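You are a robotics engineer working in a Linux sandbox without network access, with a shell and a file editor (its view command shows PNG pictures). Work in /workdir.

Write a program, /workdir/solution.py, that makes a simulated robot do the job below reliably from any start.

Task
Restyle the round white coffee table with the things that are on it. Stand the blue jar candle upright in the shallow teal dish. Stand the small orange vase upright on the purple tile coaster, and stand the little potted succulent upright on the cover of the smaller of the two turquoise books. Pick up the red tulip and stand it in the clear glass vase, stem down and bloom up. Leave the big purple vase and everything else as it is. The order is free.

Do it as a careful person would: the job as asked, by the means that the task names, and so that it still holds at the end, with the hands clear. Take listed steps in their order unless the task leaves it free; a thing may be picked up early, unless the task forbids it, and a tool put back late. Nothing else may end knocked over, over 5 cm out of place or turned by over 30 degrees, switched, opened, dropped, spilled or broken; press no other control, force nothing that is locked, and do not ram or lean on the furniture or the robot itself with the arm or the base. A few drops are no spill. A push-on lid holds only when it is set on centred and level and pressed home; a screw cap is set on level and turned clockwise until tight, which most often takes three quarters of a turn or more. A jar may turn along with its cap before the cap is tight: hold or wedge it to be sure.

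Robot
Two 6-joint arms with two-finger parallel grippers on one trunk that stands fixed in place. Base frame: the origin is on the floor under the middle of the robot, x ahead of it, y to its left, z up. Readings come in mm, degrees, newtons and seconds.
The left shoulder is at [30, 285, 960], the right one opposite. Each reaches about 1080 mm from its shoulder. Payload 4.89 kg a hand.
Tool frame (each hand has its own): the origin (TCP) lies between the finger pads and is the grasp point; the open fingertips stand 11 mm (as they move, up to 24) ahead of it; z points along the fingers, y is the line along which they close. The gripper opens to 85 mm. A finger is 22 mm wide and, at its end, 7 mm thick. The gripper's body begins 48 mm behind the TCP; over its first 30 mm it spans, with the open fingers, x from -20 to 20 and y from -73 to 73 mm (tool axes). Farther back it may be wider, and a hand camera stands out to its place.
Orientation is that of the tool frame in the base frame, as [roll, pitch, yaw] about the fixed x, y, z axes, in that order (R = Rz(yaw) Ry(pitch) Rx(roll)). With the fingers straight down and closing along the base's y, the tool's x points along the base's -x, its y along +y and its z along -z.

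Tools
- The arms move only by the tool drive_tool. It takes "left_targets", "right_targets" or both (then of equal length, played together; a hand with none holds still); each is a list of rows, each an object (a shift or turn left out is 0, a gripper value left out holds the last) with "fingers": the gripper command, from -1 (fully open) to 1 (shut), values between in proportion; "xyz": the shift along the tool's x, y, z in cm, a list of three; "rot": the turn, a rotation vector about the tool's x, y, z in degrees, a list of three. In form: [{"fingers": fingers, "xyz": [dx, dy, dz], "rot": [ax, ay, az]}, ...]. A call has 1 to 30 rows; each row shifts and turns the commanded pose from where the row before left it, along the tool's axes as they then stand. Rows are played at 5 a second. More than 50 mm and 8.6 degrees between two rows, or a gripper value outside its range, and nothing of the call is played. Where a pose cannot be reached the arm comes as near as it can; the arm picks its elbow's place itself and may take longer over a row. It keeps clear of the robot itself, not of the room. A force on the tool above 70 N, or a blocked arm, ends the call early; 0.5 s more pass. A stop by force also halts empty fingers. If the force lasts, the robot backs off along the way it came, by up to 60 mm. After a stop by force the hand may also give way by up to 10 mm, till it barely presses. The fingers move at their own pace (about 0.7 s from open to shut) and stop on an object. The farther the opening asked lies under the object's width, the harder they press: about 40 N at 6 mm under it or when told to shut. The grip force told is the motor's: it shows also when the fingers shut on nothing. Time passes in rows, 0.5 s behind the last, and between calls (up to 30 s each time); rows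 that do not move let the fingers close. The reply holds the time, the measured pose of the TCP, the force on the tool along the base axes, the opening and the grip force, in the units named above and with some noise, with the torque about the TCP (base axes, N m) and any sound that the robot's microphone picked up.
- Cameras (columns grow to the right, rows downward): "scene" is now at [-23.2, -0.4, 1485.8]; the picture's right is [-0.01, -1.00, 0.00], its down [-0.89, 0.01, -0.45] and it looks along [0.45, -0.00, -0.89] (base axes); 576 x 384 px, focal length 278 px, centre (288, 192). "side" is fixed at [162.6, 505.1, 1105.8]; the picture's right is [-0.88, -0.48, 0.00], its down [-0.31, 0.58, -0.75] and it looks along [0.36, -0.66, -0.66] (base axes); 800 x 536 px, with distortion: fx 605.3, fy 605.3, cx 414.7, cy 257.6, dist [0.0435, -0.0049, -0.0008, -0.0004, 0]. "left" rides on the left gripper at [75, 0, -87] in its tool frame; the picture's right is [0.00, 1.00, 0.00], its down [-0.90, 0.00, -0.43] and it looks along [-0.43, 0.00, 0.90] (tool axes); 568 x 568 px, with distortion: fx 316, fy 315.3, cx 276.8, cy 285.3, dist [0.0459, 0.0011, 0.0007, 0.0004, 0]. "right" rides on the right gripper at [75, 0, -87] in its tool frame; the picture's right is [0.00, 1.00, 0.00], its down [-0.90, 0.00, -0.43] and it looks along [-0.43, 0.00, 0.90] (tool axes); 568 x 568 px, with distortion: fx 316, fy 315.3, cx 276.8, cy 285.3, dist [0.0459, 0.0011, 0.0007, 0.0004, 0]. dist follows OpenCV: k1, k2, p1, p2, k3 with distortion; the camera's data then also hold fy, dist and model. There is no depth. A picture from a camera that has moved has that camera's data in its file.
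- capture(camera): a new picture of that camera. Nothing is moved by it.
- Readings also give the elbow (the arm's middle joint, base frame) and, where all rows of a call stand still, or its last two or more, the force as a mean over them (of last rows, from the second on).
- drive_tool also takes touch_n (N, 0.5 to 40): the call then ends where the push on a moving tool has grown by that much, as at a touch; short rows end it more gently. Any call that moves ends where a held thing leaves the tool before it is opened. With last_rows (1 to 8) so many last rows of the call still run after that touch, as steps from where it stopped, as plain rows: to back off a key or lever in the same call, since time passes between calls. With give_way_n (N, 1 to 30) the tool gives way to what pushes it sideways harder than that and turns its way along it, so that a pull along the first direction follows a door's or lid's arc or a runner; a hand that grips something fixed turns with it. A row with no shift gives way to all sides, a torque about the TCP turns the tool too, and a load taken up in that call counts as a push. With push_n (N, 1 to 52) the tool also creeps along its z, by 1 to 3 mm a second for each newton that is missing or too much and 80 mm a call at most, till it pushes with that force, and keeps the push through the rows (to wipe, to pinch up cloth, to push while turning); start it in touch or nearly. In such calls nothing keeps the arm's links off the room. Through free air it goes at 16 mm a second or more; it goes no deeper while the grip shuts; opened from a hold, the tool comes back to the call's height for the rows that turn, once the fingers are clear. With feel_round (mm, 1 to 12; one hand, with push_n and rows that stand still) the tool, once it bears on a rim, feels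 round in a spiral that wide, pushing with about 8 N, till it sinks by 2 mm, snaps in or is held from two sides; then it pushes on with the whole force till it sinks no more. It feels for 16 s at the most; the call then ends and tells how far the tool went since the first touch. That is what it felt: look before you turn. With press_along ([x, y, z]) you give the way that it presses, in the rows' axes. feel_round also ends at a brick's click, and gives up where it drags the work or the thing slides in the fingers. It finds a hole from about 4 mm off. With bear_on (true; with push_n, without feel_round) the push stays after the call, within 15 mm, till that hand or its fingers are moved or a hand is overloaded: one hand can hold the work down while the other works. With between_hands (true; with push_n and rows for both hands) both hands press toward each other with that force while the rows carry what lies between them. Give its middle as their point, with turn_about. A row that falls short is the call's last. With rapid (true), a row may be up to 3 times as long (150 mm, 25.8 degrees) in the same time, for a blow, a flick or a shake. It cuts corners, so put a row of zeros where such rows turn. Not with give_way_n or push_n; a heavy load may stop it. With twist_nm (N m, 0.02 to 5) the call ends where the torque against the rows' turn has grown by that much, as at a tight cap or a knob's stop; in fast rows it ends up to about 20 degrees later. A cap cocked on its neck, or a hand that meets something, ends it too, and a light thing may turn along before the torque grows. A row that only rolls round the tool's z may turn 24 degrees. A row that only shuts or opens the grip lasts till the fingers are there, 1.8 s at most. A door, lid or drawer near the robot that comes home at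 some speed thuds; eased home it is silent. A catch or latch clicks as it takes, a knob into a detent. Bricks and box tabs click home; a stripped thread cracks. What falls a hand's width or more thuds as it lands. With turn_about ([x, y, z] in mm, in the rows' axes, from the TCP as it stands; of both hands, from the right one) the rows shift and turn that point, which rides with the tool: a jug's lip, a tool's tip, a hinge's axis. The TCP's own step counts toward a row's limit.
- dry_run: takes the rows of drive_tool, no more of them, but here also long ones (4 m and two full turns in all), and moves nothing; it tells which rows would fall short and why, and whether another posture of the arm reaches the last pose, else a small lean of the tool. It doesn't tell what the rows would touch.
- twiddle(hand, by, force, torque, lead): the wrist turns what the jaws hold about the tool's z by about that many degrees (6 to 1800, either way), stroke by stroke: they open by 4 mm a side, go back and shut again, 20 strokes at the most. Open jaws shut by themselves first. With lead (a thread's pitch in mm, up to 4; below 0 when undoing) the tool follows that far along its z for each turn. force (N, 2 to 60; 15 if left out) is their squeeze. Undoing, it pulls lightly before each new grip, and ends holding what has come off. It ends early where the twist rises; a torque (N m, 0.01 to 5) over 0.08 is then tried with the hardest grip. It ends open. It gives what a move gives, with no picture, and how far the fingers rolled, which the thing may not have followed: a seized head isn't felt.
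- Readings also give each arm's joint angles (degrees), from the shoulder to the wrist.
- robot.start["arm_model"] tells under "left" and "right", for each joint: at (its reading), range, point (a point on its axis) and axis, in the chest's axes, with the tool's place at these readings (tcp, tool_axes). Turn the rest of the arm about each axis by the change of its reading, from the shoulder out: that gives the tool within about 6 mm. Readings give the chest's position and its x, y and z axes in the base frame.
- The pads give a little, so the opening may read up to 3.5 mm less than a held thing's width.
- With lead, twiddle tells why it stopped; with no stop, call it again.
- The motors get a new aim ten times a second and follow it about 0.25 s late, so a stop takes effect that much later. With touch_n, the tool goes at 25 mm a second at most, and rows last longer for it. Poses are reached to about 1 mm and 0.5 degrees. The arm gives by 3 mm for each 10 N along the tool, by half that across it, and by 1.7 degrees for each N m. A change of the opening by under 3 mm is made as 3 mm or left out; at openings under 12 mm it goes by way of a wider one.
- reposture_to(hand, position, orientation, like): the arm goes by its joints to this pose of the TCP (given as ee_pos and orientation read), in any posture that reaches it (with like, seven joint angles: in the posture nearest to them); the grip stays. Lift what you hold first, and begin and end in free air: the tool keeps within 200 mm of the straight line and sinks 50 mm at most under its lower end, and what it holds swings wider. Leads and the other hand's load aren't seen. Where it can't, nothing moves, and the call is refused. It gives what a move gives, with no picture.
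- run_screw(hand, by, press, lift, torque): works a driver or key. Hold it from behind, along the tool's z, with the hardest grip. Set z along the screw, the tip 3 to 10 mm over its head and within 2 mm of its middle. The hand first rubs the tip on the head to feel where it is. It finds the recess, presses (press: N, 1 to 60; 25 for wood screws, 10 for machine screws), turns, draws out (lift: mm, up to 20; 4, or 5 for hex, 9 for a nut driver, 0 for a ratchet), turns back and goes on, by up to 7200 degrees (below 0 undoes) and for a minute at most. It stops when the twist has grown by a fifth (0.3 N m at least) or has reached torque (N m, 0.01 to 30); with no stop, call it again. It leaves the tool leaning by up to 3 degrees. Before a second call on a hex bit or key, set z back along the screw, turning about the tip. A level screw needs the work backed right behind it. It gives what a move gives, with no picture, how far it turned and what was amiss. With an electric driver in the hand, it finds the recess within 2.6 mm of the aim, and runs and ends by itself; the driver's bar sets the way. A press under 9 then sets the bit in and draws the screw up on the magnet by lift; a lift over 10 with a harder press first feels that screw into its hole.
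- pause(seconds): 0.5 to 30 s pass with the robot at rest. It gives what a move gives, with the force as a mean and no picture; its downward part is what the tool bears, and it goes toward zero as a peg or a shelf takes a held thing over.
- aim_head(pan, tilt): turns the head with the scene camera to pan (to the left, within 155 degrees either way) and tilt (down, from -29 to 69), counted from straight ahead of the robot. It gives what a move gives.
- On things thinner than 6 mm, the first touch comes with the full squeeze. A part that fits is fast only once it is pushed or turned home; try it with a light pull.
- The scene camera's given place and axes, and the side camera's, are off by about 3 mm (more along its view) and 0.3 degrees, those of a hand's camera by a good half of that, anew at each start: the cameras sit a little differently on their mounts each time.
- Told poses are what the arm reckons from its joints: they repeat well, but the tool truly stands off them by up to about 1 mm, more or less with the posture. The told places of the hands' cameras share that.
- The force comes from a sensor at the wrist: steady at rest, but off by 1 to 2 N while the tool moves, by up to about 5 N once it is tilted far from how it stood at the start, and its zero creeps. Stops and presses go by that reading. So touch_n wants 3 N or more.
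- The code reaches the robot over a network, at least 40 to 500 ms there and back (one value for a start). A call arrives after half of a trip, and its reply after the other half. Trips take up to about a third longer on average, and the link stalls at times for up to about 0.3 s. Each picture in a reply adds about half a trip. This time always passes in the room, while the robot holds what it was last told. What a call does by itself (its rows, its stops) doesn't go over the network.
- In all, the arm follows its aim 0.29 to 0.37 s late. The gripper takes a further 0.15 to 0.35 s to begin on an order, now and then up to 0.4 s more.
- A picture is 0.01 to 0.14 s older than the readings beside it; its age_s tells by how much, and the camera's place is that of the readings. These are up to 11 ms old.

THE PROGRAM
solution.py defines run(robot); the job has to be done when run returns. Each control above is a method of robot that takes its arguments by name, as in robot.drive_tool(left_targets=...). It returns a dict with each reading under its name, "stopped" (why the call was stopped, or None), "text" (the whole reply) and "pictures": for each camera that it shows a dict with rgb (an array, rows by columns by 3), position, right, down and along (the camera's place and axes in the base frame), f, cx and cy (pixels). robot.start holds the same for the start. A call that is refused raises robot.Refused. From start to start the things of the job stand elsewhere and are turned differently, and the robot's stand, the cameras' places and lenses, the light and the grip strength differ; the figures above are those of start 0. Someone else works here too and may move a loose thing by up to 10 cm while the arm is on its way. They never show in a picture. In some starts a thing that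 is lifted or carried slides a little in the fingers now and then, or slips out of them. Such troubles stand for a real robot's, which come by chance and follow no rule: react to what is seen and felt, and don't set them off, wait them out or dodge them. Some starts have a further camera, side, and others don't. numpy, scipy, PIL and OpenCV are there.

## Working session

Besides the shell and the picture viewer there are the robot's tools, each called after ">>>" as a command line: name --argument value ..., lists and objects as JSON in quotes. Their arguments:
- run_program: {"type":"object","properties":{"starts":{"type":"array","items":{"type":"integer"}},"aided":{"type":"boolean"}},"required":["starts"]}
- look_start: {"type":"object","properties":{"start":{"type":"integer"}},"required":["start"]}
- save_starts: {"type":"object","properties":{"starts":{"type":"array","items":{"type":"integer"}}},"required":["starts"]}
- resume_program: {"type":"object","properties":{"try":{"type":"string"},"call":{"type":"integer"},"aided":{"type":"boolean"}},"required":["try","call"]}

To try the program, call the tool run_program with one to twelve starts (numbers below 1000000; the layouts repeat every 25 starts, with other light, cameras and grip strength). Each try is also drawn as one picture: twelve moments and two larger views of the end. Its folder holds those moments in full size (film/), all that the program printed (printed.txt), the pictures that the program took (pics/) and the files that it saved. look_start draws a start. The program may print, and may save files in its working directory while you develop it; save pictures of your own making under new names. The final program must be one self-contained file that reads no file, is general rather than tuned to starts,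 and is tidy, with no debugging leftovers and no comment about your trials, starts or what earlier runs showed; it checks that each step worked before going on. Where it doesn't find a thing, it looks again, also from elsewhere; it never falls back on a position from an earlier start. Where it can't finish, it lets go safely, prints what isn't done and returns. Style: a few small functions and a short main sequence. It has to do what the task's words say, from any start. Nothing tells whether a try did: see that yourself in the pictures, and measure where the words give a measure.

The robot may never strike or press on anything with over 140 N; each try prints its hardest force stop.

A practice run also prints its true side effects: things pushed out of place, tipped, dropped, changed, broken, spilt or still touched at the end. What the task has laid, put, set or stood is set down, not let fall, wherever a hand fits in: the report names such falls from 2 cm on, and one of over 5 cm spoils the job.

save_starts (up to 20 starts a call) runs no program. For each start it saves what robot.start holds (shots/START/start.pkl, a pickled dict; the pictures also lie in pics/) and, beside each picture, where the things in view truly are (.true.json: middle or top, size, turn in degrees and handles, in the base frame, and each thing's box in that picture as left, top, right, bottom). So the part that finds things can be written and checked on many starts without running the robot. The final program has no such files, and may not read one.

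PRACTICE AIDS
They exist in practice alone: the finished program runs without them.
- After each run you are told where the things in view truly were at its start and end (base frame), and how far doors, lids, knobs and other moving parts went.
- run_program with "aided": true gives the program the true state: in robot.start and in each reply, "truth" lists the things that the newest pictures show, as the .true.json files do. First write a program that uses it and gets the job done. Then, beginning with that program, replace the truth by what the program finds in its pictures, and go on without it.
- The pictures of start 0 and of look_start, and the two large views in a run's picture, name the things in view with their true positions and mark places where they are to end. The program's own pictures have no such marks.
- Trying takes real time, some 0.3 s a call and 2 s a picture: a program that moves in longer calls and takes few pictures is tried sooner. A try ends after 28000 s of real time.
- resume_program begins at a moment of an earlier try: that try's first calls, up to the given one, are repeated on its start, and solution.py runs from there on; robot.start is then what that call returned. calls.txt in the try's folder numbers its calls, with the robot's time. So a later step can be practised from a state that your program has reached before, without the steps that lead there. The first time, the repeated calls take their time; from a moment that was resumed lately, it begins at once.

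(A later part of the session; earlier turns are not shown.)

```bash
cd /workdir; cat > tab.py <<'E'
import json,glob,pickle,numpy as np
def truth(s):
    T={}
    for f in sorted(glob.glob(f'shots/{s}/pics/*.true.json')):
        for t in json.load(open(f))['things']:
            k=t['name']+('_top' if 'top' in t else '')
            T[k]=t
    return T
if __name__=='__main__':
    names=set()
    for s in range(40): names|=set(truth(s))
    for n in sorted(names):
        print(n)
        for s in list(range(27)):
            t=truth(s).get(n)
            if t: print('  ',s,t.get('centre',t.get('top')),t['size'],t['yaw'],t.get('tilt'),t.get('foot_top_z'))
            else: print('  ',s,None)
    for s in range(40):
        st=pickle.load(open(f'shots/{s}/start.pkl','rb'))
        print(s,st['left_ee_pos'],st['right_ee_pos'],st['chest position'],st['head pan, tilt'],[(c,p['rgb'].shape[:2],p['f']) for c,p in st['pictures'].items()], st['pictures']['side']['position'] if 'side' in st['pictures'] else None)
E
python3 tab.py | sed 's/\.0//g'
```

```text
Coastal Houses book
   0 [720, 46, 419] [295, 225, 34] -88 0 [402, 436]
   1 [882, 85, 419] [295, 225, 34] -88 0 [402, 436]
   2 [820, 171, 419] [295, 225, 34] -88 0 [402, 436]
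   3 [770, 176, 419] [295, 225, 34] -88 0 [402, 436]
   4 [853, 135, 419] [295, 225, 34] -88 0 [402, 436]
   5 [820, 150, 419] [295, 225, 34] -88 0 [402, 436]
   6 [720, 136, 419] [295, 225, 34] -88 0 [402, 436]
   7 [829, 135, 419] [295, 225, 34] -88 0 [402, 436]
   8 [820, 84, 419] [295, 225, 34] -88 0 [402, 436]
   9 [876, 135, 419] [295, 225, 34] -88 0 [402, 436]
   10 [770, 131, 419] [295, 225, 34] -88 0 [402, 436]
   11 [823, 185, 419] [295, 225, 34] -88 0 [402, 436]
   12 [770, 136, 419] [295, 225, 34] -88 0 [402, 436]
   13 [770, 173, 419] [295, 225, 34] -88 0 [402, 436]
   14 [820, 152, 419] [295, 225, 34] -88 0 [402, 436]
   15 [770, 149, 419] [295, 225, 34] -88 0 [402, 436]
   16 [902, 135, 419] [295, 225, 34] -88 0 [402, 436]
   17 [820, 57, 419] [295, 225, 34] -88 0 [402, 436]
   18 [820, 135, 419] [295, 225, 34] -88 0 [402, 436]
   19 [770, 135, 419] [295, 225, 34] -88 0 [402, 436]
   20 [820, 8, 419] [295, 225, 34] -88 0 [402, 436]
   21 [820, 138, 419] [295, 225, 34] -88 0 [402, 436]
   22 [820, 46, 419] [295, 225, 34] -88 0 [402, 436]
   23 [820, 72, 419] [295, 225, 34] -88 0 [402, 436]
   24 [820, 166, 419] [295, 225, 34] -88 0 [402, 436]
   25 [720, 46, 419] [295, 225, 34] -88 0 [402, 436]
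   26 None
Sea Glass book
   0 [755, 26, 445] [250, 180, 18] -94 0 [436, 454]
   1 [917, 65, 445] [250, 180, 18] -94 0 [436, 454]
   2 [855, 151, 445] [250, 180, 18] -94 0 [436, 454]
   3 [805, 156, 445] [250, 180, 18] -94 0 [436, 454]
   4 [888, 115, 445] [250, 180, 18] -94 0 [436, 454]
   5 [855, 130, 445] [250, 180, 18] -94 0 [436, 454]
   6 [755, 116, 445] [250, 180, 18] -94 0 [436, 454]
   7 [864, 115, 445] [250, 180, 18] -94 0 [436, 454]
   8 [855, 64, 445] [250, 180, 18] -94 0 [436, 454]
   9 [911, 115, 445] [250, 180, 18] -94 0 [436, 454]
   10 [805, 111, 445] [250, 180, 18] -94 0 [436, 454]
   11 [858, 165, 445] [250, 180, 18] -94 0 [436, 454]
   12 [805, 116, 445] [250, 180, 18] -94 0 [436, 454]
   13 [805, 153, 445] [250, 180, 18] -94 0 [436, 454]
   14 [855, 132, 445] [250, 180, 18] -94 0 [436, 454]
   15 [805, 129, 445] [250, 180, 18] -94 0 [436, 454]
   16 [937, 115, 445] [250, 180, 18] -94 0 [436, 454]
   17 [855, 37, 445] [250, 180, 18] -94 0 [436, 454]
   18 [855, 115, 445] [250, 180, 18] -94 0 [436, 454]
   19 [805, 115, 445] [250, 180, 18] -94 0 [436, 454]
   20 [855, -12, 445] [250, 180, 18] -94 0 [436, 454]
   21 [855, 118, 445] [250, 180, 18] -94 0 [436, 454]
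   22 [855, 26, 445] [250, 180, 18] -94 0 [436, 454]
   23 [855, 52, 445] [250, 180, 18] -94 0 [436, 454]
   24 [855, 146, 445] [250, 180, 18] -94 0 [436, 454]
   25 [755, 26, 445] [250, 180, 18] -94 0 [436, 454]
   26 [917, 65, 445] [250, 180, 18] -94 0 [436, 454]
flowering branch
   0 [753, -193, 676] [358, 155, 536] -90 2 [403, 950]
   1 [915, -154, 676] [358, 155, 536] -90 2 [403, 950]
   2 [853, -68, 676] [358, 155, 536] -90 2 [403, 950]
   3 [803, -63, 676] [358, 155, 536] -90 2 [403, 950]
   4 [886, -104, 676] [358, 155, 536] -90 2 [403, 950]
   5 [853, -89, 676] [358, 155, 536] -90 2 [403, 950]
   6 [753, -103, 676] [358, 155, 536] -90 2 [403, 950]
   7 [862, -104, 676] [358, 155, 536] -90 2 [403, 950]
   8 [853, -155, 676] [358, 155, 536] -90 2 [403, 950]
   9 [909, -104, 676] [358, 155, 536] -90 2 [403, 950]
   10 [803, -108, 676] [358, 155, 536] -90 2 [403, 950]
   11 [856, -54, 676] [358, 155, 536] -90 2 [403, 950]
   12 [803, -103, 676] [358, 155, 536] -90 2 [403, 950]
   13 [803, -66, 676] [358, 155, 536] -90 2 [403, 950]
   14 [853, -87, 676] [358, 155, 536] -90 2 [403, 950]
   15 [803, -90, 676] [358, 155, 536] -90 2 [403, 950]
   16 [935, -104, 676] [358, 155, 536] -90 2 [403, 950]
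   17 [853, -182, 676] [358, 155, 536] -90 2 [403, 950]
   18 [853, -104, 676] [358, 155, 536] -90 2 [403, 950]
   19 [803, -104, 676] [358, 155, 536] -90 2 [403, 950]
   20 [853, -231, 676] [358, 155, 536] -90 2 [403, 950]
   21 [853, -101, 676] [358, 155, 536] -90 2 [403, 950]
   22 [853, -193, 676] [358, 155, 536] -90 2 [403, 950]
   23 [853, -167, 676] [358, 155, 536] -90 2 [403, 950]
   24 [853, -73, 676] [358, 155, 536] -90 2 [403, 950]
   25 [753, -193, 676] [358, 155, 536] -90 2 [403, 950]
   26 [915, -154, 676] [358, 155, 536] -90 2 [403, 950]
glass vase
   0 [500, -319, 512] [110, 110, 220] -90 0 [402, 622]
   1 [662, -280, 512] [110, 110, 220] -90 0 [402, 622]
   2 [612, -204, 512] [110, 110, 220] -2 0 [402, 622]
   3 [549, -168, 512] [110, 110, 220] 89 0 [402, 622]
   4 [633, -230, 512] [110, 110, 220] -90 0 [402, 622]
   5 [600, -215, 512] [110, 110, 220] -90 0 [402, 622]
   6 [500, -229, 512] [110, 110, 220] -90 0 [402, 622]
   7 [616, -185, 512] [110, 110, 220] -165 0 [402, 622]
   8 [600, -281, 512] [110, 110, 220] -90 0 [402, 622]
   9 [676, -253, 512] [110, 110, 220] 91 0 [402, 622]
   10 [556, -258, 512] [110, 110, 220] 3 0 [402, 622]
   11 [603, -180, 512] [110, 110, 220] -90 0 [402, 622]
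   12 [544, -206, 512] [110, 110, 220] 161 0 [402, 622]
   13 [541, -175, 512] [110, 110, 220] 91 0 [402, 622]
   14 [606, -168, 512] [110, 110, 220] -162 0 [402, 622]
   15 [560, -216, 512] [110, 110, 220] 94 0 [402, 622]
   16 [682, -230, 512] [110, 110, 220] -90 0 [402, 622]
   17 [600, -308, 512] [110, 110, 220] -90 0 [402, 622]
   18 [594, -221, 512] [110, 110, 220] -61 0 [402, 622]
   19 [550, -230, 512] [110, 110, 220] -90 0 [402, 622]
   20 [594, -329, 512] [110, 110, 220] -74 0 [402, 622]
   21 [600, -227, 512] [110, 110, 220] -90 0 [402, 622]
   22 [600, -305, 512] [110, 110, 220] 101 0 [402, 622]
   23 [600, -293, 512] [110, 110, 220] -90 0 [402, 622]
   24 [606, -153, 512] [110, 110, 220] 178 0 [402, 622]
   25 [500, -319, 512] [110, 110, 220] -90 0 [402, 622]
   26 [662, -280, 512] [110, 110, 220] -90 0 [402, 622]
glass vase_top
   0 [500, -319, 414] [66, 66] -90 None None
   1 None
   2 None
   3 None
   4 None
   5 [600, -215, 414] [66, 66] -90 None None
   6 [500, -229, 414] [66, 66] -90 None None
   7 None
   8 None
   9 None
   10 None
   11 [603, -180, 414] [66, 66] -90 None None
   12 [544, -206, 414] [66, 66] 161 None None
   13 [541, -175, 414] [66, 66] 91 None None
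   14 [606, -168, 414] [66, 66] -162 None None
   15 [560, -216, 414] [66, 66] 94 None None
   16 None
   17 None
   18 None
   19 None
   20 [594, -329, 414] [66, 66] -74 None None
   21 None
   22 None
   23 [600, -293, 414] [66, 66] -90 None None
   24 None
   25 None
   26 None
jar candle
   0 [582, -183, 444] [76, 76, 85] 110 0 [402, 487]
   1 [672, -104, 444] [76, 76, 85] -51 0 [402, 487]
   2 [571, 4, 444] [76, 76, 85] 56 0 [402, 487]
   3 [522, 1, 444] [76, 76, 85] -114 0 [402, 487]
   4 [642, -93, 444] [76, 76, 85] 83 0 [402, 487]
   5 [615, -70, 444] [76, 76, 85] 142 0 [402, 487]
   6 [445, -90, 444] [76, 76, 85] -89 0 [402, 487]
   7 [582, -50, 444] [76, 76, 85] 77 0 [402, 487]
   8 [663, -143, 444] [76, 76, 85] -51 0 [402, 487]
   9 [749, -101, 444] [76, 76, 85] -29 0 [402, 487]
   10 [653, -113, 444] [76, 76, 85] -21 0 [402, 487]
   11 [686, -31, 444] [76, 76, 85] 68 0 [402, 487]
   12 [555, -39, 444] [76, 76, 85] 19 0 [402, 487]
   13 [527, -27, 444] [76, 76, 85] 75 0 [402, 487]
   14 [606, -26, 444] [76, 76, 85] -143 0 [402, 487]
   15 [560, -39, 444] [76, 76, 85] 124 0 [402, 487]
   16 [742, -98, 444] [76, 76, 85] 123 0 [402, 487]
   17 [608, -177, 444] [76, 76, 85] 175 0 [402, 487]
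   18 [581, -34, 444] [76, 76, 85] -128 0 [402, 487]
   19 [652, -108, 444] [76, 76, 85] 14 0 [402, 487]
   20 [594, -187, 444] [76, 76, 85] -70 0 [402, 487]
   21 [572, -49, 444] [76, 76, 85] -22 0 [402, 487]
   22 [558, -184, 444] [76, 76, 85] 6 0 [402, 487]
   23 [545, -162, 444] [76, 76, 85] 95 0 [402, 487]
   24 [551, -1, 444] [76, 76, 85] -7 0 [402, 487]
   25 [582, -183, 444] [76, 76, 85] 110 0 [402, 487]
   26 [672, -104, 444] [76, 76, 85] -51 0 [402, 487]
purple vase
   0 [750, -215, 540] [170, 170, 276] -90 0 [402, 678]
   1 [912, -176, 540] [170, 170, 276] -90 0 [402, 678]
   2 [850, -90, 540] [170, 170, 276] -90 0 [402, 678]
   3 [800, -85, 540] [170, 170, 276] -90 0 [402, 678]
   4 [883, -126, 540] [170, 170, 276] -90 0 [402, 678]
   5 [850, -111, 540] [170, 170, 276] -90 0 [402, 678]
   6 [750, -125, 540] [170, 170, 276] -90 0 [402, 678]
   7 [859, -126, 540] [170, 170, 276] -90 0 [402, 678]
   8 [850, -177, 540] [170, 170, 276] -90 0 [402, 678]
   9 [906, -126, 540] [170, 170, 276] -90 0 [402, 678]
   10 [800, -130, 540] [170, 170, 276] -90 0 [402, 678]
   11 [853, -76, 540] [170, 170, 276] -90 0 [402, 678]
   12 [800, -125, 540] [170, 170, 276] -90 0 [402, 678]
   13 [800, -88, 540] [170, 170, 276] -90 0 [402, 678]
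   14 [850, -109, 540] [170, 170, 276] -90 0 [402, 678]
   15 [800, -112, 540] [170, 170, 276] -90 0 [402, 678]
   16 [932, -126, 540] [170, 170, 276] -90 0 [402, 678]
   17 [850, -204, 540] [170, 170, 276] -90 0 [402, 678]
   18 [850, -126, 540] [170, 170, 276] -90 0 [402, 678]
   19 [800, -126, 540] [170, 170, 276] -90 0 [402, 678]
   20 [850, -253, 540] [170, 170, 276] -90 0 [402, 678]
   21 [850, -123, 540] [170, 170, 276] -90 0 [402, 678]
   22 [850, -215, 540] [170, 170, 276] -90 0 [402, 678]
   23 [850, -189, 540] [170, 170, 276] -90 0 [402, 678]
   24 [850, -95, 540] [170, 170, 276] -90 0 [402, 678]
   25 [750, -215, 540] [170, 170, 276] -90 0 [402, 678]
   26 [912, -176, 540] [170, 170, 276] -90 0 [402, 678]
red tulip
   0 [356, -99, 421] [361, 69, 40] -90 7 [397, 446]
   1 [518, -60, 421] [361, 69, 40] -90 7 [397, 446]
   2 [456, 26, 421] [361, 69, 40] -90 7 [397, 446]
   3 [406, 31, 421] [361, 69, 40] -90 7 [397, 446]
   4 [489, -10, 421] [361, 69, 40] -90 7 [397, 446]
   5 [456, 5, 421] [361, 69, 40] -90 7 [397, 446]
   6 [356, -9, 421] [361, 69, 40] -90 7 [397, 446]
   7 [465, -10, 421] [361, 69, 40] -90 7 [397, 446]
   8 [414, -28, 421] [361, 69, 40] 90 7 [397, 446]
   9 [512, -10, 421] [361, 69, 40] -90 7 [397, 446]
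   10 [406, -14, 421] [361, 69, 40] -90 7 [397, 446]
   11 [459, 40, 421] [361, 69, 40] -90 7 [397, 446]
   12 [406, -9, 421] [361, 69, 40] -90 7 [397, 446]
   13 [390, 54, 421] [361, 69, 40] -89 7 [397, 446]
   14 [456, 7, 421] [361, 69, 40] -90 7 [397, 446]
   15 [406, 4, 421] [361, 69, 40] -90 7 [397, 446]
   16 [538, -10, 421] [361, 69, 40] -90 7 [397, 446]
   17 [456, -88, 421] [361, 69, 40] -90 7 [397, 446]
   18 [456, -10, 421] [361, 69, 40] -90 7 [397, 446]
   19 [406, -10, 421] [361, 69, 40] -90 7 [397, 446]
   20 [456, -137, 421] [361, 69, 40] -90 7 [397, 446]
   21 [456, -7, 421] [361, 69, 40] -90 7 [397, 446]
   22 [456, -99, 421] [361, 69, 40] -90 7 [397, 446]
   23 [456, -73, 421] [361, 69, 40] -90 7 [397, 446]
   24 [456, 21, 421] [361, 69, 40] -90 7 [397, 446]
   25 [356, -99, 421] [361, 69, 40] -90 7 [397, 446]
   26 [518, -60, 421] [361, 69, 40] -90 7 [397, 446]
small orange vase
   0 [750, 6, 502] [85, 85, 96] -90 0 [454, 550]
   1 [912, 45, 502] [85, 85, 96] -90 0 [454, 550]
   2 [850, 131, 502] [85, 85, 96] -90 0 [454, 550]
   3 [800, 136, 502] [85, 85, 96] -90 0 [454, 550]
   4 [883, 95, 502] [85, 85, 96] -90 0 [454, 550]
   5 [850, 110, 502] [85, 85, 96] -90 0 [454, 550]
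   6 [750, 96, 502] [85, 85, 96] -90 0 [454, 550]
   7 [859, 95, 502] [85, 85, 96] -90 0 [454, 550]
   8 [850, 44, 502] [85, 85, 96] -90 0 [454, 550]
   9 [906, 95, 502] [85, 85, 96] -90 0 [454, 550]
   10 [800, 91, 502] [85, 85, 96] -90 0 [454, 550]
   11 [853, 145, 502] [85, 85, 96] -90 0 [454, 550]
   12 [800, 96, 502] [85, 85, 96] -90 0 [454, 550]
   13 [800, 133, 502] [85, 85, 96] -90 0 [454, 550]
   14 [850, 112, 502] [85, 85, 96] -90 0 [454, 550]
   15 [800, 109, 502] [85, 85, 96] -90 0 [454, 550]
   16 [932, 95, 502] [85, 85, 96] -90 0 [454, 550]
   17 [850, 17, 502] [85, 85, 96] -90 0 [454, 550]
   18 [850, 95, 502] [85, 85, 96] -90 0 [454, 550]
   19 [800, 95, 502] [85, 85, 96] -90 0 [454, 550]
   20 [850, -32, 502] [85, 85, 96] -90 0 [454, 550]
   21 [850, 98, 502] [85, 85, 96] -90 0 [454, 550]
   22 [850, 6, 502] [85, 85, 96] -90 0 [454, 550]
   23 [850, 32, 502] [85, 85, 96] -90 0 [454, 550]
   24 [850, 126, 502] [85, 85, 96] -90 0 [454, 550]
   25 [750, 6, 502] [85, 85, 96] -90 0 [454, 550]
   26 [912, 45, 502] [85, 85, 96] -90 0 [454, 550]
succulent
   0 [630, -359, 454] [84, 84, 105] -90 0 [402, 507]
   1 [792, -320, 454] [84, 84, 105] -90 0 [402, 507]
   2 [730, -234, 454] [84, 84, 105] -90 0 [402, 507]
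   3 [680, -229, 454] [84, 84, 105] -90 0 [402, 507]
   4 [763, -270, 454] [84, 84, 105] -90 0 [402, 507]
   5 [730, -255, 454] [84, 84, 105] -90 0 [402, 507]
   6 [630, -269, 454] [84, 84, 105] -90 0 [402, 507]
   7 [739, -270, 454] [84, 84, 105] -90 0 [402, 507]
   8 [730, -321, 454] [84, 84, 105] -90 0 [402, 507]
   9 [786, -270, 454] [84, 84, 105] -90 0 [402, 507]
   10 [680, -274, 454] [84, 84, 105] -90 0 [402, 507]
   11 [733, -220, 454] [84, 84, 105] -90 0 [402, 507]
   12 [680, -269, 454] [84, 84, 105] -90 0 [402, 507]
   13 [680, -232, 454] [84, 84, 105] -90 0 [402, 507]
   14 [730, -253, 454] [84, 84, 105] -90 0 [402, 507]
   15 [680, -256, 454] [84, 84, 105] -90 0 [402, 507]
   16 [812, -270, 454] [84, 84, 105] -90 0 [402, 507]
   17 [730, -348, 454] [84, 84, 105] -90 0 [402, 507]
   18 [730, -270, 454] [84, 84, 105] -90 0 [402, 507]
   19 [680, -270, 454] [84, 84, 105] -90 0 [402, 507]
   20 [730, -397, 454] [84, 84, 105] -90 0 [402, 507]
   21 [730, -267, 454] [84, 84, 105] -90 0 [402, 507]
   22 [701, -174, 454] [84, 84, 105] -175 0 [402, 507]
   23 [730, -333, 454] [84, 84, 105] -90 0 [402, 507]
   24 [730, -239, 454] [84, 84, 105] -90 0 [402, 507]
   25 [630, -359, 454] [84, 84, 105] -90 0 [402, 507]
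   26 [792, -320, 454] [84, 84, 105] -90 0 [402, 507]
teal dish
   0 [465, 16, 418] [144, 140, 31] -90 0 [402, 433]
   1 [627, 55, 418] [144, 140, 31] -90 0 [402, 433]
   2 [565, 141, 418] [144, 140, 31] -90 0 [402, 433]
   3 [515, 146, 418] [144, 140, 31] -90 0 [402, 433]
   4 [633, 122, 418] [144, 140, 31] -174 0 [402, 433]
   5 [565, 120, 418] [144, 140, 31] -90 0 [402, 433]
   6 [465, 106, 418] [144, 140, 31] -90 0 [402, 433]
   7 [613, 99, 418] [144, 140, 31] 178 0 [402, 433]
   8 [606, 30, 418] [144, 140, 31] 0 0 [402, 433]
   9 [654, 137, 418] [144, 140, 31] 80 0 [402, 433]
   10 [515, 101, 418] [144, 140, 31] -90 0 [402, 433]
   11 [568, 155, 418] [144, 140, 31] -90 0 [402, 433]
   12 [515, 106, 418] [144, 140, 31] -90 0 [402, 433]
   13 [515, 143, 418] [144, 140, 31] -90 0 [402, 433]
   14 [565, 122, 418] [144, 140, 31] -90 0 [402, 433]
   15 [515, 119, 418] [144, 140, 31] -90 0 [402, 433]
   16 [647, 105, 418] [144, 140, 31] -90 0 [402, 433]
   17 [565, 27, 418] [144, 140, 31] -90 0 [402, 433]
   18 [565, 105, 418] [144, 140, 31] -90 0 [402, 433]
   19 [515, 105, 418] [144, 140, 31] -90 0 [402, 433]
   20 [565, -22, 418] [144, 140, 31] -90 0 [402, 433]
   21 [565, 108, 418] [144, 140, 31] -90 0 [402, 433]
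   22 [565, 16, 418] [144, 140, 31] -90 0 [402, 433]
   23 [565, 42, 418] [144, 140, 31] -90 0 [402, 433]
   24 [565, 136, 418] [144, 140, 31] -90 0 [402, 433]
   25 [465, 16, 418] [144, 140, 31] -90 0 [402, 433]
   26 [627, 55, 418] [144, 140, 31] -90 0 [402, 433]
tile coaster
   0 [500, 161, 408] [107, 107, 12] -90 0 [402, 414]
   1 [662, 200, 408] [107, 107, 12] -90 0 [402, 414]
   2 [616, 315, 408] [107, 107, 12] -106 0 [402, 414]
   3 [556, 309, 408] [107, 107, 12] -15 0 [402, 414]
   4 [638, 275, 408] [107, 107, 12] 99 0 [402, 414]
   5 [573, 291, 408] [107, 107, 12] 86 0 [402, 414]
   6 [524, 254, 408] [107, 107, 12] -78 0 [402, 414]
   7 [628, 277, 408] [107, 107, 12] 77 0 [402, 414]
   8 [604, 212, 408] [107, 107, 12] 59 0 [402, 414]
   9 [687, 293, 408] [107, 107, 12] 4 0 [402, 414]
   10 [568, 291, 408] [107, 107, 12] -95 0 [402, 414]
   11 [581, 326, 408] [107, 107, 12] -177 0 [402, 414]
   12 [550, 251, 408] [107, 107, 12] -90 0 [402, 414]
   13 [528, 305, 408] [107, 107, 12] -70 0 [402, 414]
   14 [600, 267, 408] [107, 107, 12] -90 0 [402, 414]
   15 [546, 284, 408] [107, 107, 12] 72 0 [402, 414]
   16 [682, 250, 408] [107, 107, 12] -90 0 [402, 414]
   17 [615, 199, 408] [107, 107, 12] -52 0 [402, 414]
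   18 [578, 255, 408] [107, 107, 12] 4 0 [402, 414]
   19 [545, 258, 408] [107, 107, 12] -160 0 [402, 414]
   20 [609, 152, 408] [107, 107, 12] 98 0 [402, 414]
   21 [590, 287, 408] [107, 107, 12] -98 0 [402, 414]
   22 [631, 160, 408] [107, 107, 12] 94 0 [402, 414]
   23 [585, 206, 408] [107, 107, 12] -152 0 [402, 414]
   24 [591, 313, 408] [107, 107, 12] -81 0 [402, 414]
   25 [500, 161, 408] [107, 107, 12] -90 0 [402, 414]
   26 [662, 200, 408] [107, 107, 12] -90 0 [402, 414]
0 [602.3, 160.6, 750.9] [495.1, -262.1, 774.1] [-0, -0.1, 960] [-0.4, 63.3] [('scene', (384, 576), 278), ('right', (568, 568), 316), ('left', (568, 568), 316), ('side', (536, 800), 605.3)] [ 162.6  505.1 1105.8]
1 [701.4, 206.4, 756.4] [628.1, -301.9, 728.2] [0, -0.1, 960] [-20.5, 60.2] [('scene', (384, 576), 225.5), ('right', (568, 568), 316), ('left', (568, 568), 316), ('side', (536, 800), 665.2)] [ 131.9 -506.7 1051.2]
2 [538.9, 272.9, 705.6] [562.9, -193.8, 691.4] [-0, -0.1, 960] [17, 62.4] [('scene', (384, 576), 228.7), ('right', (568, 568), 316), ('left', (568, 568), 316), ('side', (536, 800), 570.3)] [ 593.9  782.1 1022.4]
3 [677.9, 258.8, 740.7] [671.3, -302.9, 774.2] [0.1, -0.1, 959.9] [-15.8, 64.9] [('scene', (384, 576), 237.9), ('right', (568, 568), 316), ('left', (568, 568), 316), ('side', (536, 800), 478.1)] [ 258.5  513.8 1213.5]
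4 [645.4, 274.2, 759.7] [640.1, -314.2, 696.3] [0, -0.1, 960] [-18.7, 59.6] [('scene', (384, 576), 218.4), ('right', (568, 568), 316), ('left', (568, 568), 316), ('side', (536, 800), 612.3)] [ 896.5  524.1 1251.5]
5 [698.1, 383, 724.6] [629.1, -287.6, 772.9] [-0.2, 0.1, 960] [8.1, 61] [('scene', (384, 576), 254.4), ('right', (568, 568), 316), ('left', (568, 568), 316), ('side', (536, 800), 575)] [ 160.5  610.7 1028. ]
6 [667.3, 286.2, 753.3] [565.3, -321.8, 774.7] [0, -0.1, 960.1] [13.8, 58.4] [('scene', (384, 576), 277.7), ('right', (568, 568), 316), ('left', (568, 568), 316), ('side', (536, 800), 547.6)] [ 117.4  543.1 1061. ]
7 [696.9, 323.5, 708] [696.6, -372.2, 722.3] [-0, 0, 960.1] [-3.9, 52.7] [('scene', (384, 576), 271.5), ('right', (568, 568), 316), ('left', (568, 568), 316), ('side', (536, 800), 656.2)] [ 242.3 -553.7 1130.2]
8 [666.4, 256.3, 691.6] [558.1, -335, 730.1] [-0.1, -0, 960] [10.1, 60.7] [('scene', (384, 576), 275.1), ('right', (568, 568), 316), ('left', (568, 568), 316), ('side', (536, 800), 539)] [ 782.2 -562.3 1267.2]
9 [635.8, 210.3, 715.4] [576, -283.7, 669.2] [0.2, -0.2, 960] [-5.5, 62.3] [('scene', (384, 576), 236.9), ('right', (568, 568), 316), ('left', (568, 568), 316), ('side', (536, 800), 589)] [1176.1  230.  1275.6]
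10 [566.3, 199.2, 692.7] [596.6, -351.7, 680.8] [-0.1, -0, 959.9] [-7.5, 56.6] [('scene', (384, 576), 296.2), ('right', (568, 568), 316), ('left', (568, 568), 316), ('side', (536, 800), 624.7)] [ 922.6  528.9 1182.5]
11 [666.4, 398.2, 742.4] [626.8, -161.3, 752.7] [-0.1, -0, 959.8] [-7.4, 52.8] [('scene', (384, 576), 279.6), ('right', (568, 568), 316), ('left', (568, 568), 316), ('side', (536, 800), 540.3)] [ 778.  -448.2 1257.8]
12 [652.3, 213.1, 715.9] [637, -269.7, 678.7] [-0.1, -0, 959.8] [-16.9, 66.7] [('scene', (384, 576), 240.4), ('right', (568, 568), 316), ('left', (568, 568), 316), ('side', (536, 800), 598.3)] [ 214.2  484.1 1174.8]
13 [635.8, 269.4, 699.6] [625.1, -174.3, 716.2] [-0, -0.1, 960.1] [13.4, 53.6] [('scene', (384, 576), 274.7), ('right', (568, 568), 316), ('left', (568, 568), 316), ('side', (536, 800), 559.1)] [ 383.8  724.9 1070.2]
14 [579.5, 287.9, 680.9] [630.4, -247.9, 745.5] [-0.1, -0.1, 960] [-21.2, 67.7] [('scene', (384, 576), 238.2), ('right', (568, 568), 316), ('left', (568, 568), 316), ('side', (536, 800), 648.8)] [ 140.9 -486.1 1054. ]
15 [646.4, 205.9, 756.4] [664.2, -232.4, 701.9] [0, 0.1, 960.1] [21.9, 68.8] [('scene', (384, 576), 219.2), ('right', (568, 568), 316), ('left', (568, 568), 316), ('side', (536, 800), 544.4)] [ 272.5  479.3 1236.9]
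16 [641, 252.7, 719] [632.9, -292.1, 736] [0.1, -0.1, 960.1] [16.6, 62.6] [('scene', (384, 576), 282.5), ('right', (568, 568), 316), ('left', (568, 568), 316), ('side', (536, 800), 732.7)] [1153.9 -683.1 1476.7]
17 [768.6, 187.5, 764.1] [625.6, -447.9, 761.8] [0, -0, 959.9] [0.1, 56.8] [('scene', (384, 576), 290.5), ('right', (568, 568), 316), ('left', (568, 568), 316), ('side', (536, 800), 732.7)] [ 202.7  806.8 1315.7]
18 [703.5, 281.3, 739.8] [569.3, -267, 666.4] [0.1, -0, 960.1] [2.3, 62.5] [('scene', (384, 576), 222.6), ('right', (568, 568), 316), ('left', (568, 568), 316), ('side', (536, 800), 732.7)] [ 469.2 1044.2 1183.1]
19 [679.6, 299.2, 672.5] [528.2, -184.9, 738.7] [0.1, -0.2, 959.9] [22.9, 62.4] [('scene', (384, 576), 216.9), ('right', (568, 568), 316), ('left', (568, 568), 316), ('side', (536, 800), 601.1)] [ 264.1  673.5 1008.8]
20 [694, 104.1, 704.9] [626.2, -390.2, 770.7] [-0.1, -0, 960.1] [-19.3, 64.5] [('scene', (384, 576), 215.5), ('right', (568, 568), 316), ('left', (568, 568), 316), ('side', (536, 800), 732.7)] [1374.6 -300.1 1555.9]
21 [659.3, 226.4, 734.4] [692.6, -340.2, 672.2] [-0.1, -0.1, 960.1] [13.8, 59.3] [('scene', (384, 576), 270.5), ('right', (568, 568), 316), ('left', (568, 568), 316), ('side', (536, 800), 579.8)] [ 301.9  690.1 1010.9]
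22 [617, 218.1, 711.4] [673.4, -438.1, 687.7] [0.1, -0.1, 959.9] [-23.5, 68.8] [('scene', (384, 576), 229.1), ('right', (568, 568), 316), ('left', (568, 568), 316), ('side', (536, 800), 640.3)] [1061.2  373.3 1147.1]
23 [650.7, 221.5, 714.8] [646.2, -329.5, 702.4] [0.1, 0.1, 960.2] [-22.4, 65.9] [('scene', (384, 576), 246), ('right', (568, 568), 316), ('left', (568, 568), 316), ('side', (536, 800), 704.1)] [ 210.  -599.4 1115.9]
24 [667.8, 281.7, 772] [682.6, -290.1, 714.9] [-0.1, -0.1, 960] [-11.6, 56.8] [('scene', (384, 576), 273.9), ('right', (568, 568), 316), ('left', (568, 568), 316), ('side', (536, 800), 732.7)] [   2.7 -743.6 1244.9]
25 [556, 71.9, 761.4] [652.7, -421.8, 684.1] [-0.1, 0.1, 959.9] [-13.7, 55.6] [('scene', (384, 576), 239.8), ('right', (568, 568), 316), ('left', (568, 568), 316), ('side', (536, 800), 644)] [ 198.2 -577.3 1253.6]
26 [559.6, 201, 731.7] [595.9, -260.3, 728.1] [0.1, 0.2, 960] [-7.1, 57.6] [('scene', (384, 576), 282.2), ('right', (568, 568), 316), ('left', (568, 568), 316), ('side', (536, 800), 532.5)] [ 825.7 -539.1 1288.4]
27 [649.8, 239.9, 671.9] [726.7, -283.2, 721.2] [-0, -0.1, 960] [21.7, 67.7] [('scene', (384, 576), 215.2), ('right', (568, 568), 316), ('left', (568, 568), 316), ('side', (536, 800), 732.7)] [ 136.5 -759.7 1319.5]
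28 [635.6, 280.8, 769.1] [711.3, -323.5, 688.7] [0, 0.1, 960] [6.5, 52] [('scene', (384, 576), 251.6), ('right', (568, 568), 316), ('left', (568, 568), 316), ('side', (536, 800), 653.3)] [ 281.3 -561.1 1139. ]
29 [716.7, 287.8, 696.2] [625.3, -355.9, 680.7] [-0.1, 0.2, 960] [5.5, 63] [('scene', (384, 576), 263.7), ('right', (568, 568), 316), ('left', (568, 568), 316), ('side', (536, 800), 732.7)] [ -33.  -800.4 1191.4]
30 [628.5, 282.6, 757.5] [622.7, -336.6, 727.7] [-0.1, -0, 960.1] [1.1, 64.8] [('scene', (384, 576), 289), ('right', (568, 568), 316), ('left', (568, 568), 316), ('side', (536, 800), 568.9)] [ 162.2  522.9 1129. ]
31 [701, 280.6, 697.1] [516, -216.9, 726.4] [0.2, 0, 960] [5.2, 60.2] [('scene', (384, 576), 227.9), ('right', (568, 568), 316), ('left', (568, 568), 316), ('side', (536, 800), 627.9)] [ 122.5  469.3 1139.1]
32 [703.2, 264.2, 671.1] [547.1, -241.1, 732.4] [-0, -0.1, 960.1] [-18.2, 57.9] [('scene', (384, 576), 263.3), ('right', (568, 568), 316), ('left', (568, 568), 316), ('side', (536, 800), 732.7)] [ 120.1  825.5 1283. ]
33 [688.9, 236.9, 757.8] [640.6, -360.7, 718.6] [-0, 0.2, 960] [0.2, 51.6] [('scene', (384, 576), 286.7), ('right', (568, 568), 316), ('left', (568, 568), 316), ('side', (536, 800), 732.7)] [1342.6  281.6 1537.9]
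34 [671.6, 208.6, 696.1] [666.9, -266.9, 746.6] [-0, -0, 960.1] [-5.1, 55.6] [('scene', (384, 576), 221.6), ('right', (568, 568), 316), ('left', (568, 568), 316), ('side', (536, 800), 571.3)] [ 406.4  697.2 1015.7]
35 [718.4, 205.6, 667.2] [631.1, -240, 699.1] [-0.1, -0.1, 960] [15.1, 61.9] [('scene', (384, 576), 266.3), ('right', (568, 568), 316), ('left', (568, 568), 316), ('side', (536, 800), 598.6)] [ 120.3  597.9 1006. ]
36 [581.4, 294.1, 681.6] [539.5, -152.3, 773.4] [-0.1, 0, 960] [-13, 60.5] [('scene', (384, 576), 222.8), ('right', (568, 568), 316), ('left', (568, 568), 316), ('side', (536, 800), 732.7)] [1036.   899.8 1363.5]
37 [623.6, 195.6, 729.6] [706.2, -312.4, 710] [0, 0.1, 960] [-14, 54.7] [('scene', (384, 576), 237.6), ('right', (568, 568), 316), ('left', (568, 568), 316), ('side', (536, 800), 732.7)] [ 131.6  847.1 1298.3]
38 [610.3, 259.9, 668.3] [625.7, -226.7, 721.3] [-0.1, 0.1, 959.9] [5.2, 61] [('scene', (384, 576), 245), ('right', (568, 568), 316), ('left', (568, 568), 316), ('side', (536, 800), 587.3)] [1171.1  204.3 1190.5]
39 [657, 305.5, 693.7] [548.9, -224.8, 682.1] [-0.1, 0, 959.9] [-1.5, 51.6] [('scene', (384, 576), 255.8), ('right', (568, 568), 316), ('left', (568, 568), 316), ('side', (536, 800), 732.7)] [1144.3 -571.4 1496. ]
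```

```bash
cd /workdir; mkdir -p v; cat > mont.py <<'E'
import cv2,numpy as np,sys
def mont(ims,cols,w=None,labels=None):
    out=[]
    for i,im in enumerate(ims):
        if isinstance(im,str): im=cv2.imread(im)
        if w: im=cv2.resize(im,(w,int(im.shape[0]*w/im.shape[1])),interpolation=cv2.INTER_AREA if w<im.shape[1] else cv2.INTER_CUBIC)
        im=im.copy()
        if labels: cv2.putText(im,str(labels[i]),(5,18),0,0.6,(0,0,0),3);cv2.putText(im,str(labels[i]),(5,18),0,0.6,(0,255,255),1)
        out.append(im)
    H=max(o.shape[0] for o in out);W=max(o.shape[1] for o in out)
    rows=(len(out)+cols-1)//cols
    M=np.zeros((rows*H,cols*W,3),np.uint8)
    for i,o in enumerate(out): M[i//cols*H:i//cols*H+o.shape[0],i%cols*W:i%cols*W+o.shape[1]]=o
    return M
E
python3 -c "
from mont import *
S=range(12)
cv2.imwrite('v/a.png',mont([f'shots/{s}/pics/000_side.png' for s in S],3,600,list(S)))
cv2.imwrite('v/b.png',mont([f'shots/{s}/pics/000_right.png' for s in S],4,450,list(S)))
cv2.imwrite('v/c.png',mont([f'shots/{s}/pics/000_scene.png' for s in S],3,576,list(S)))
"
```

```text
(no output)
```

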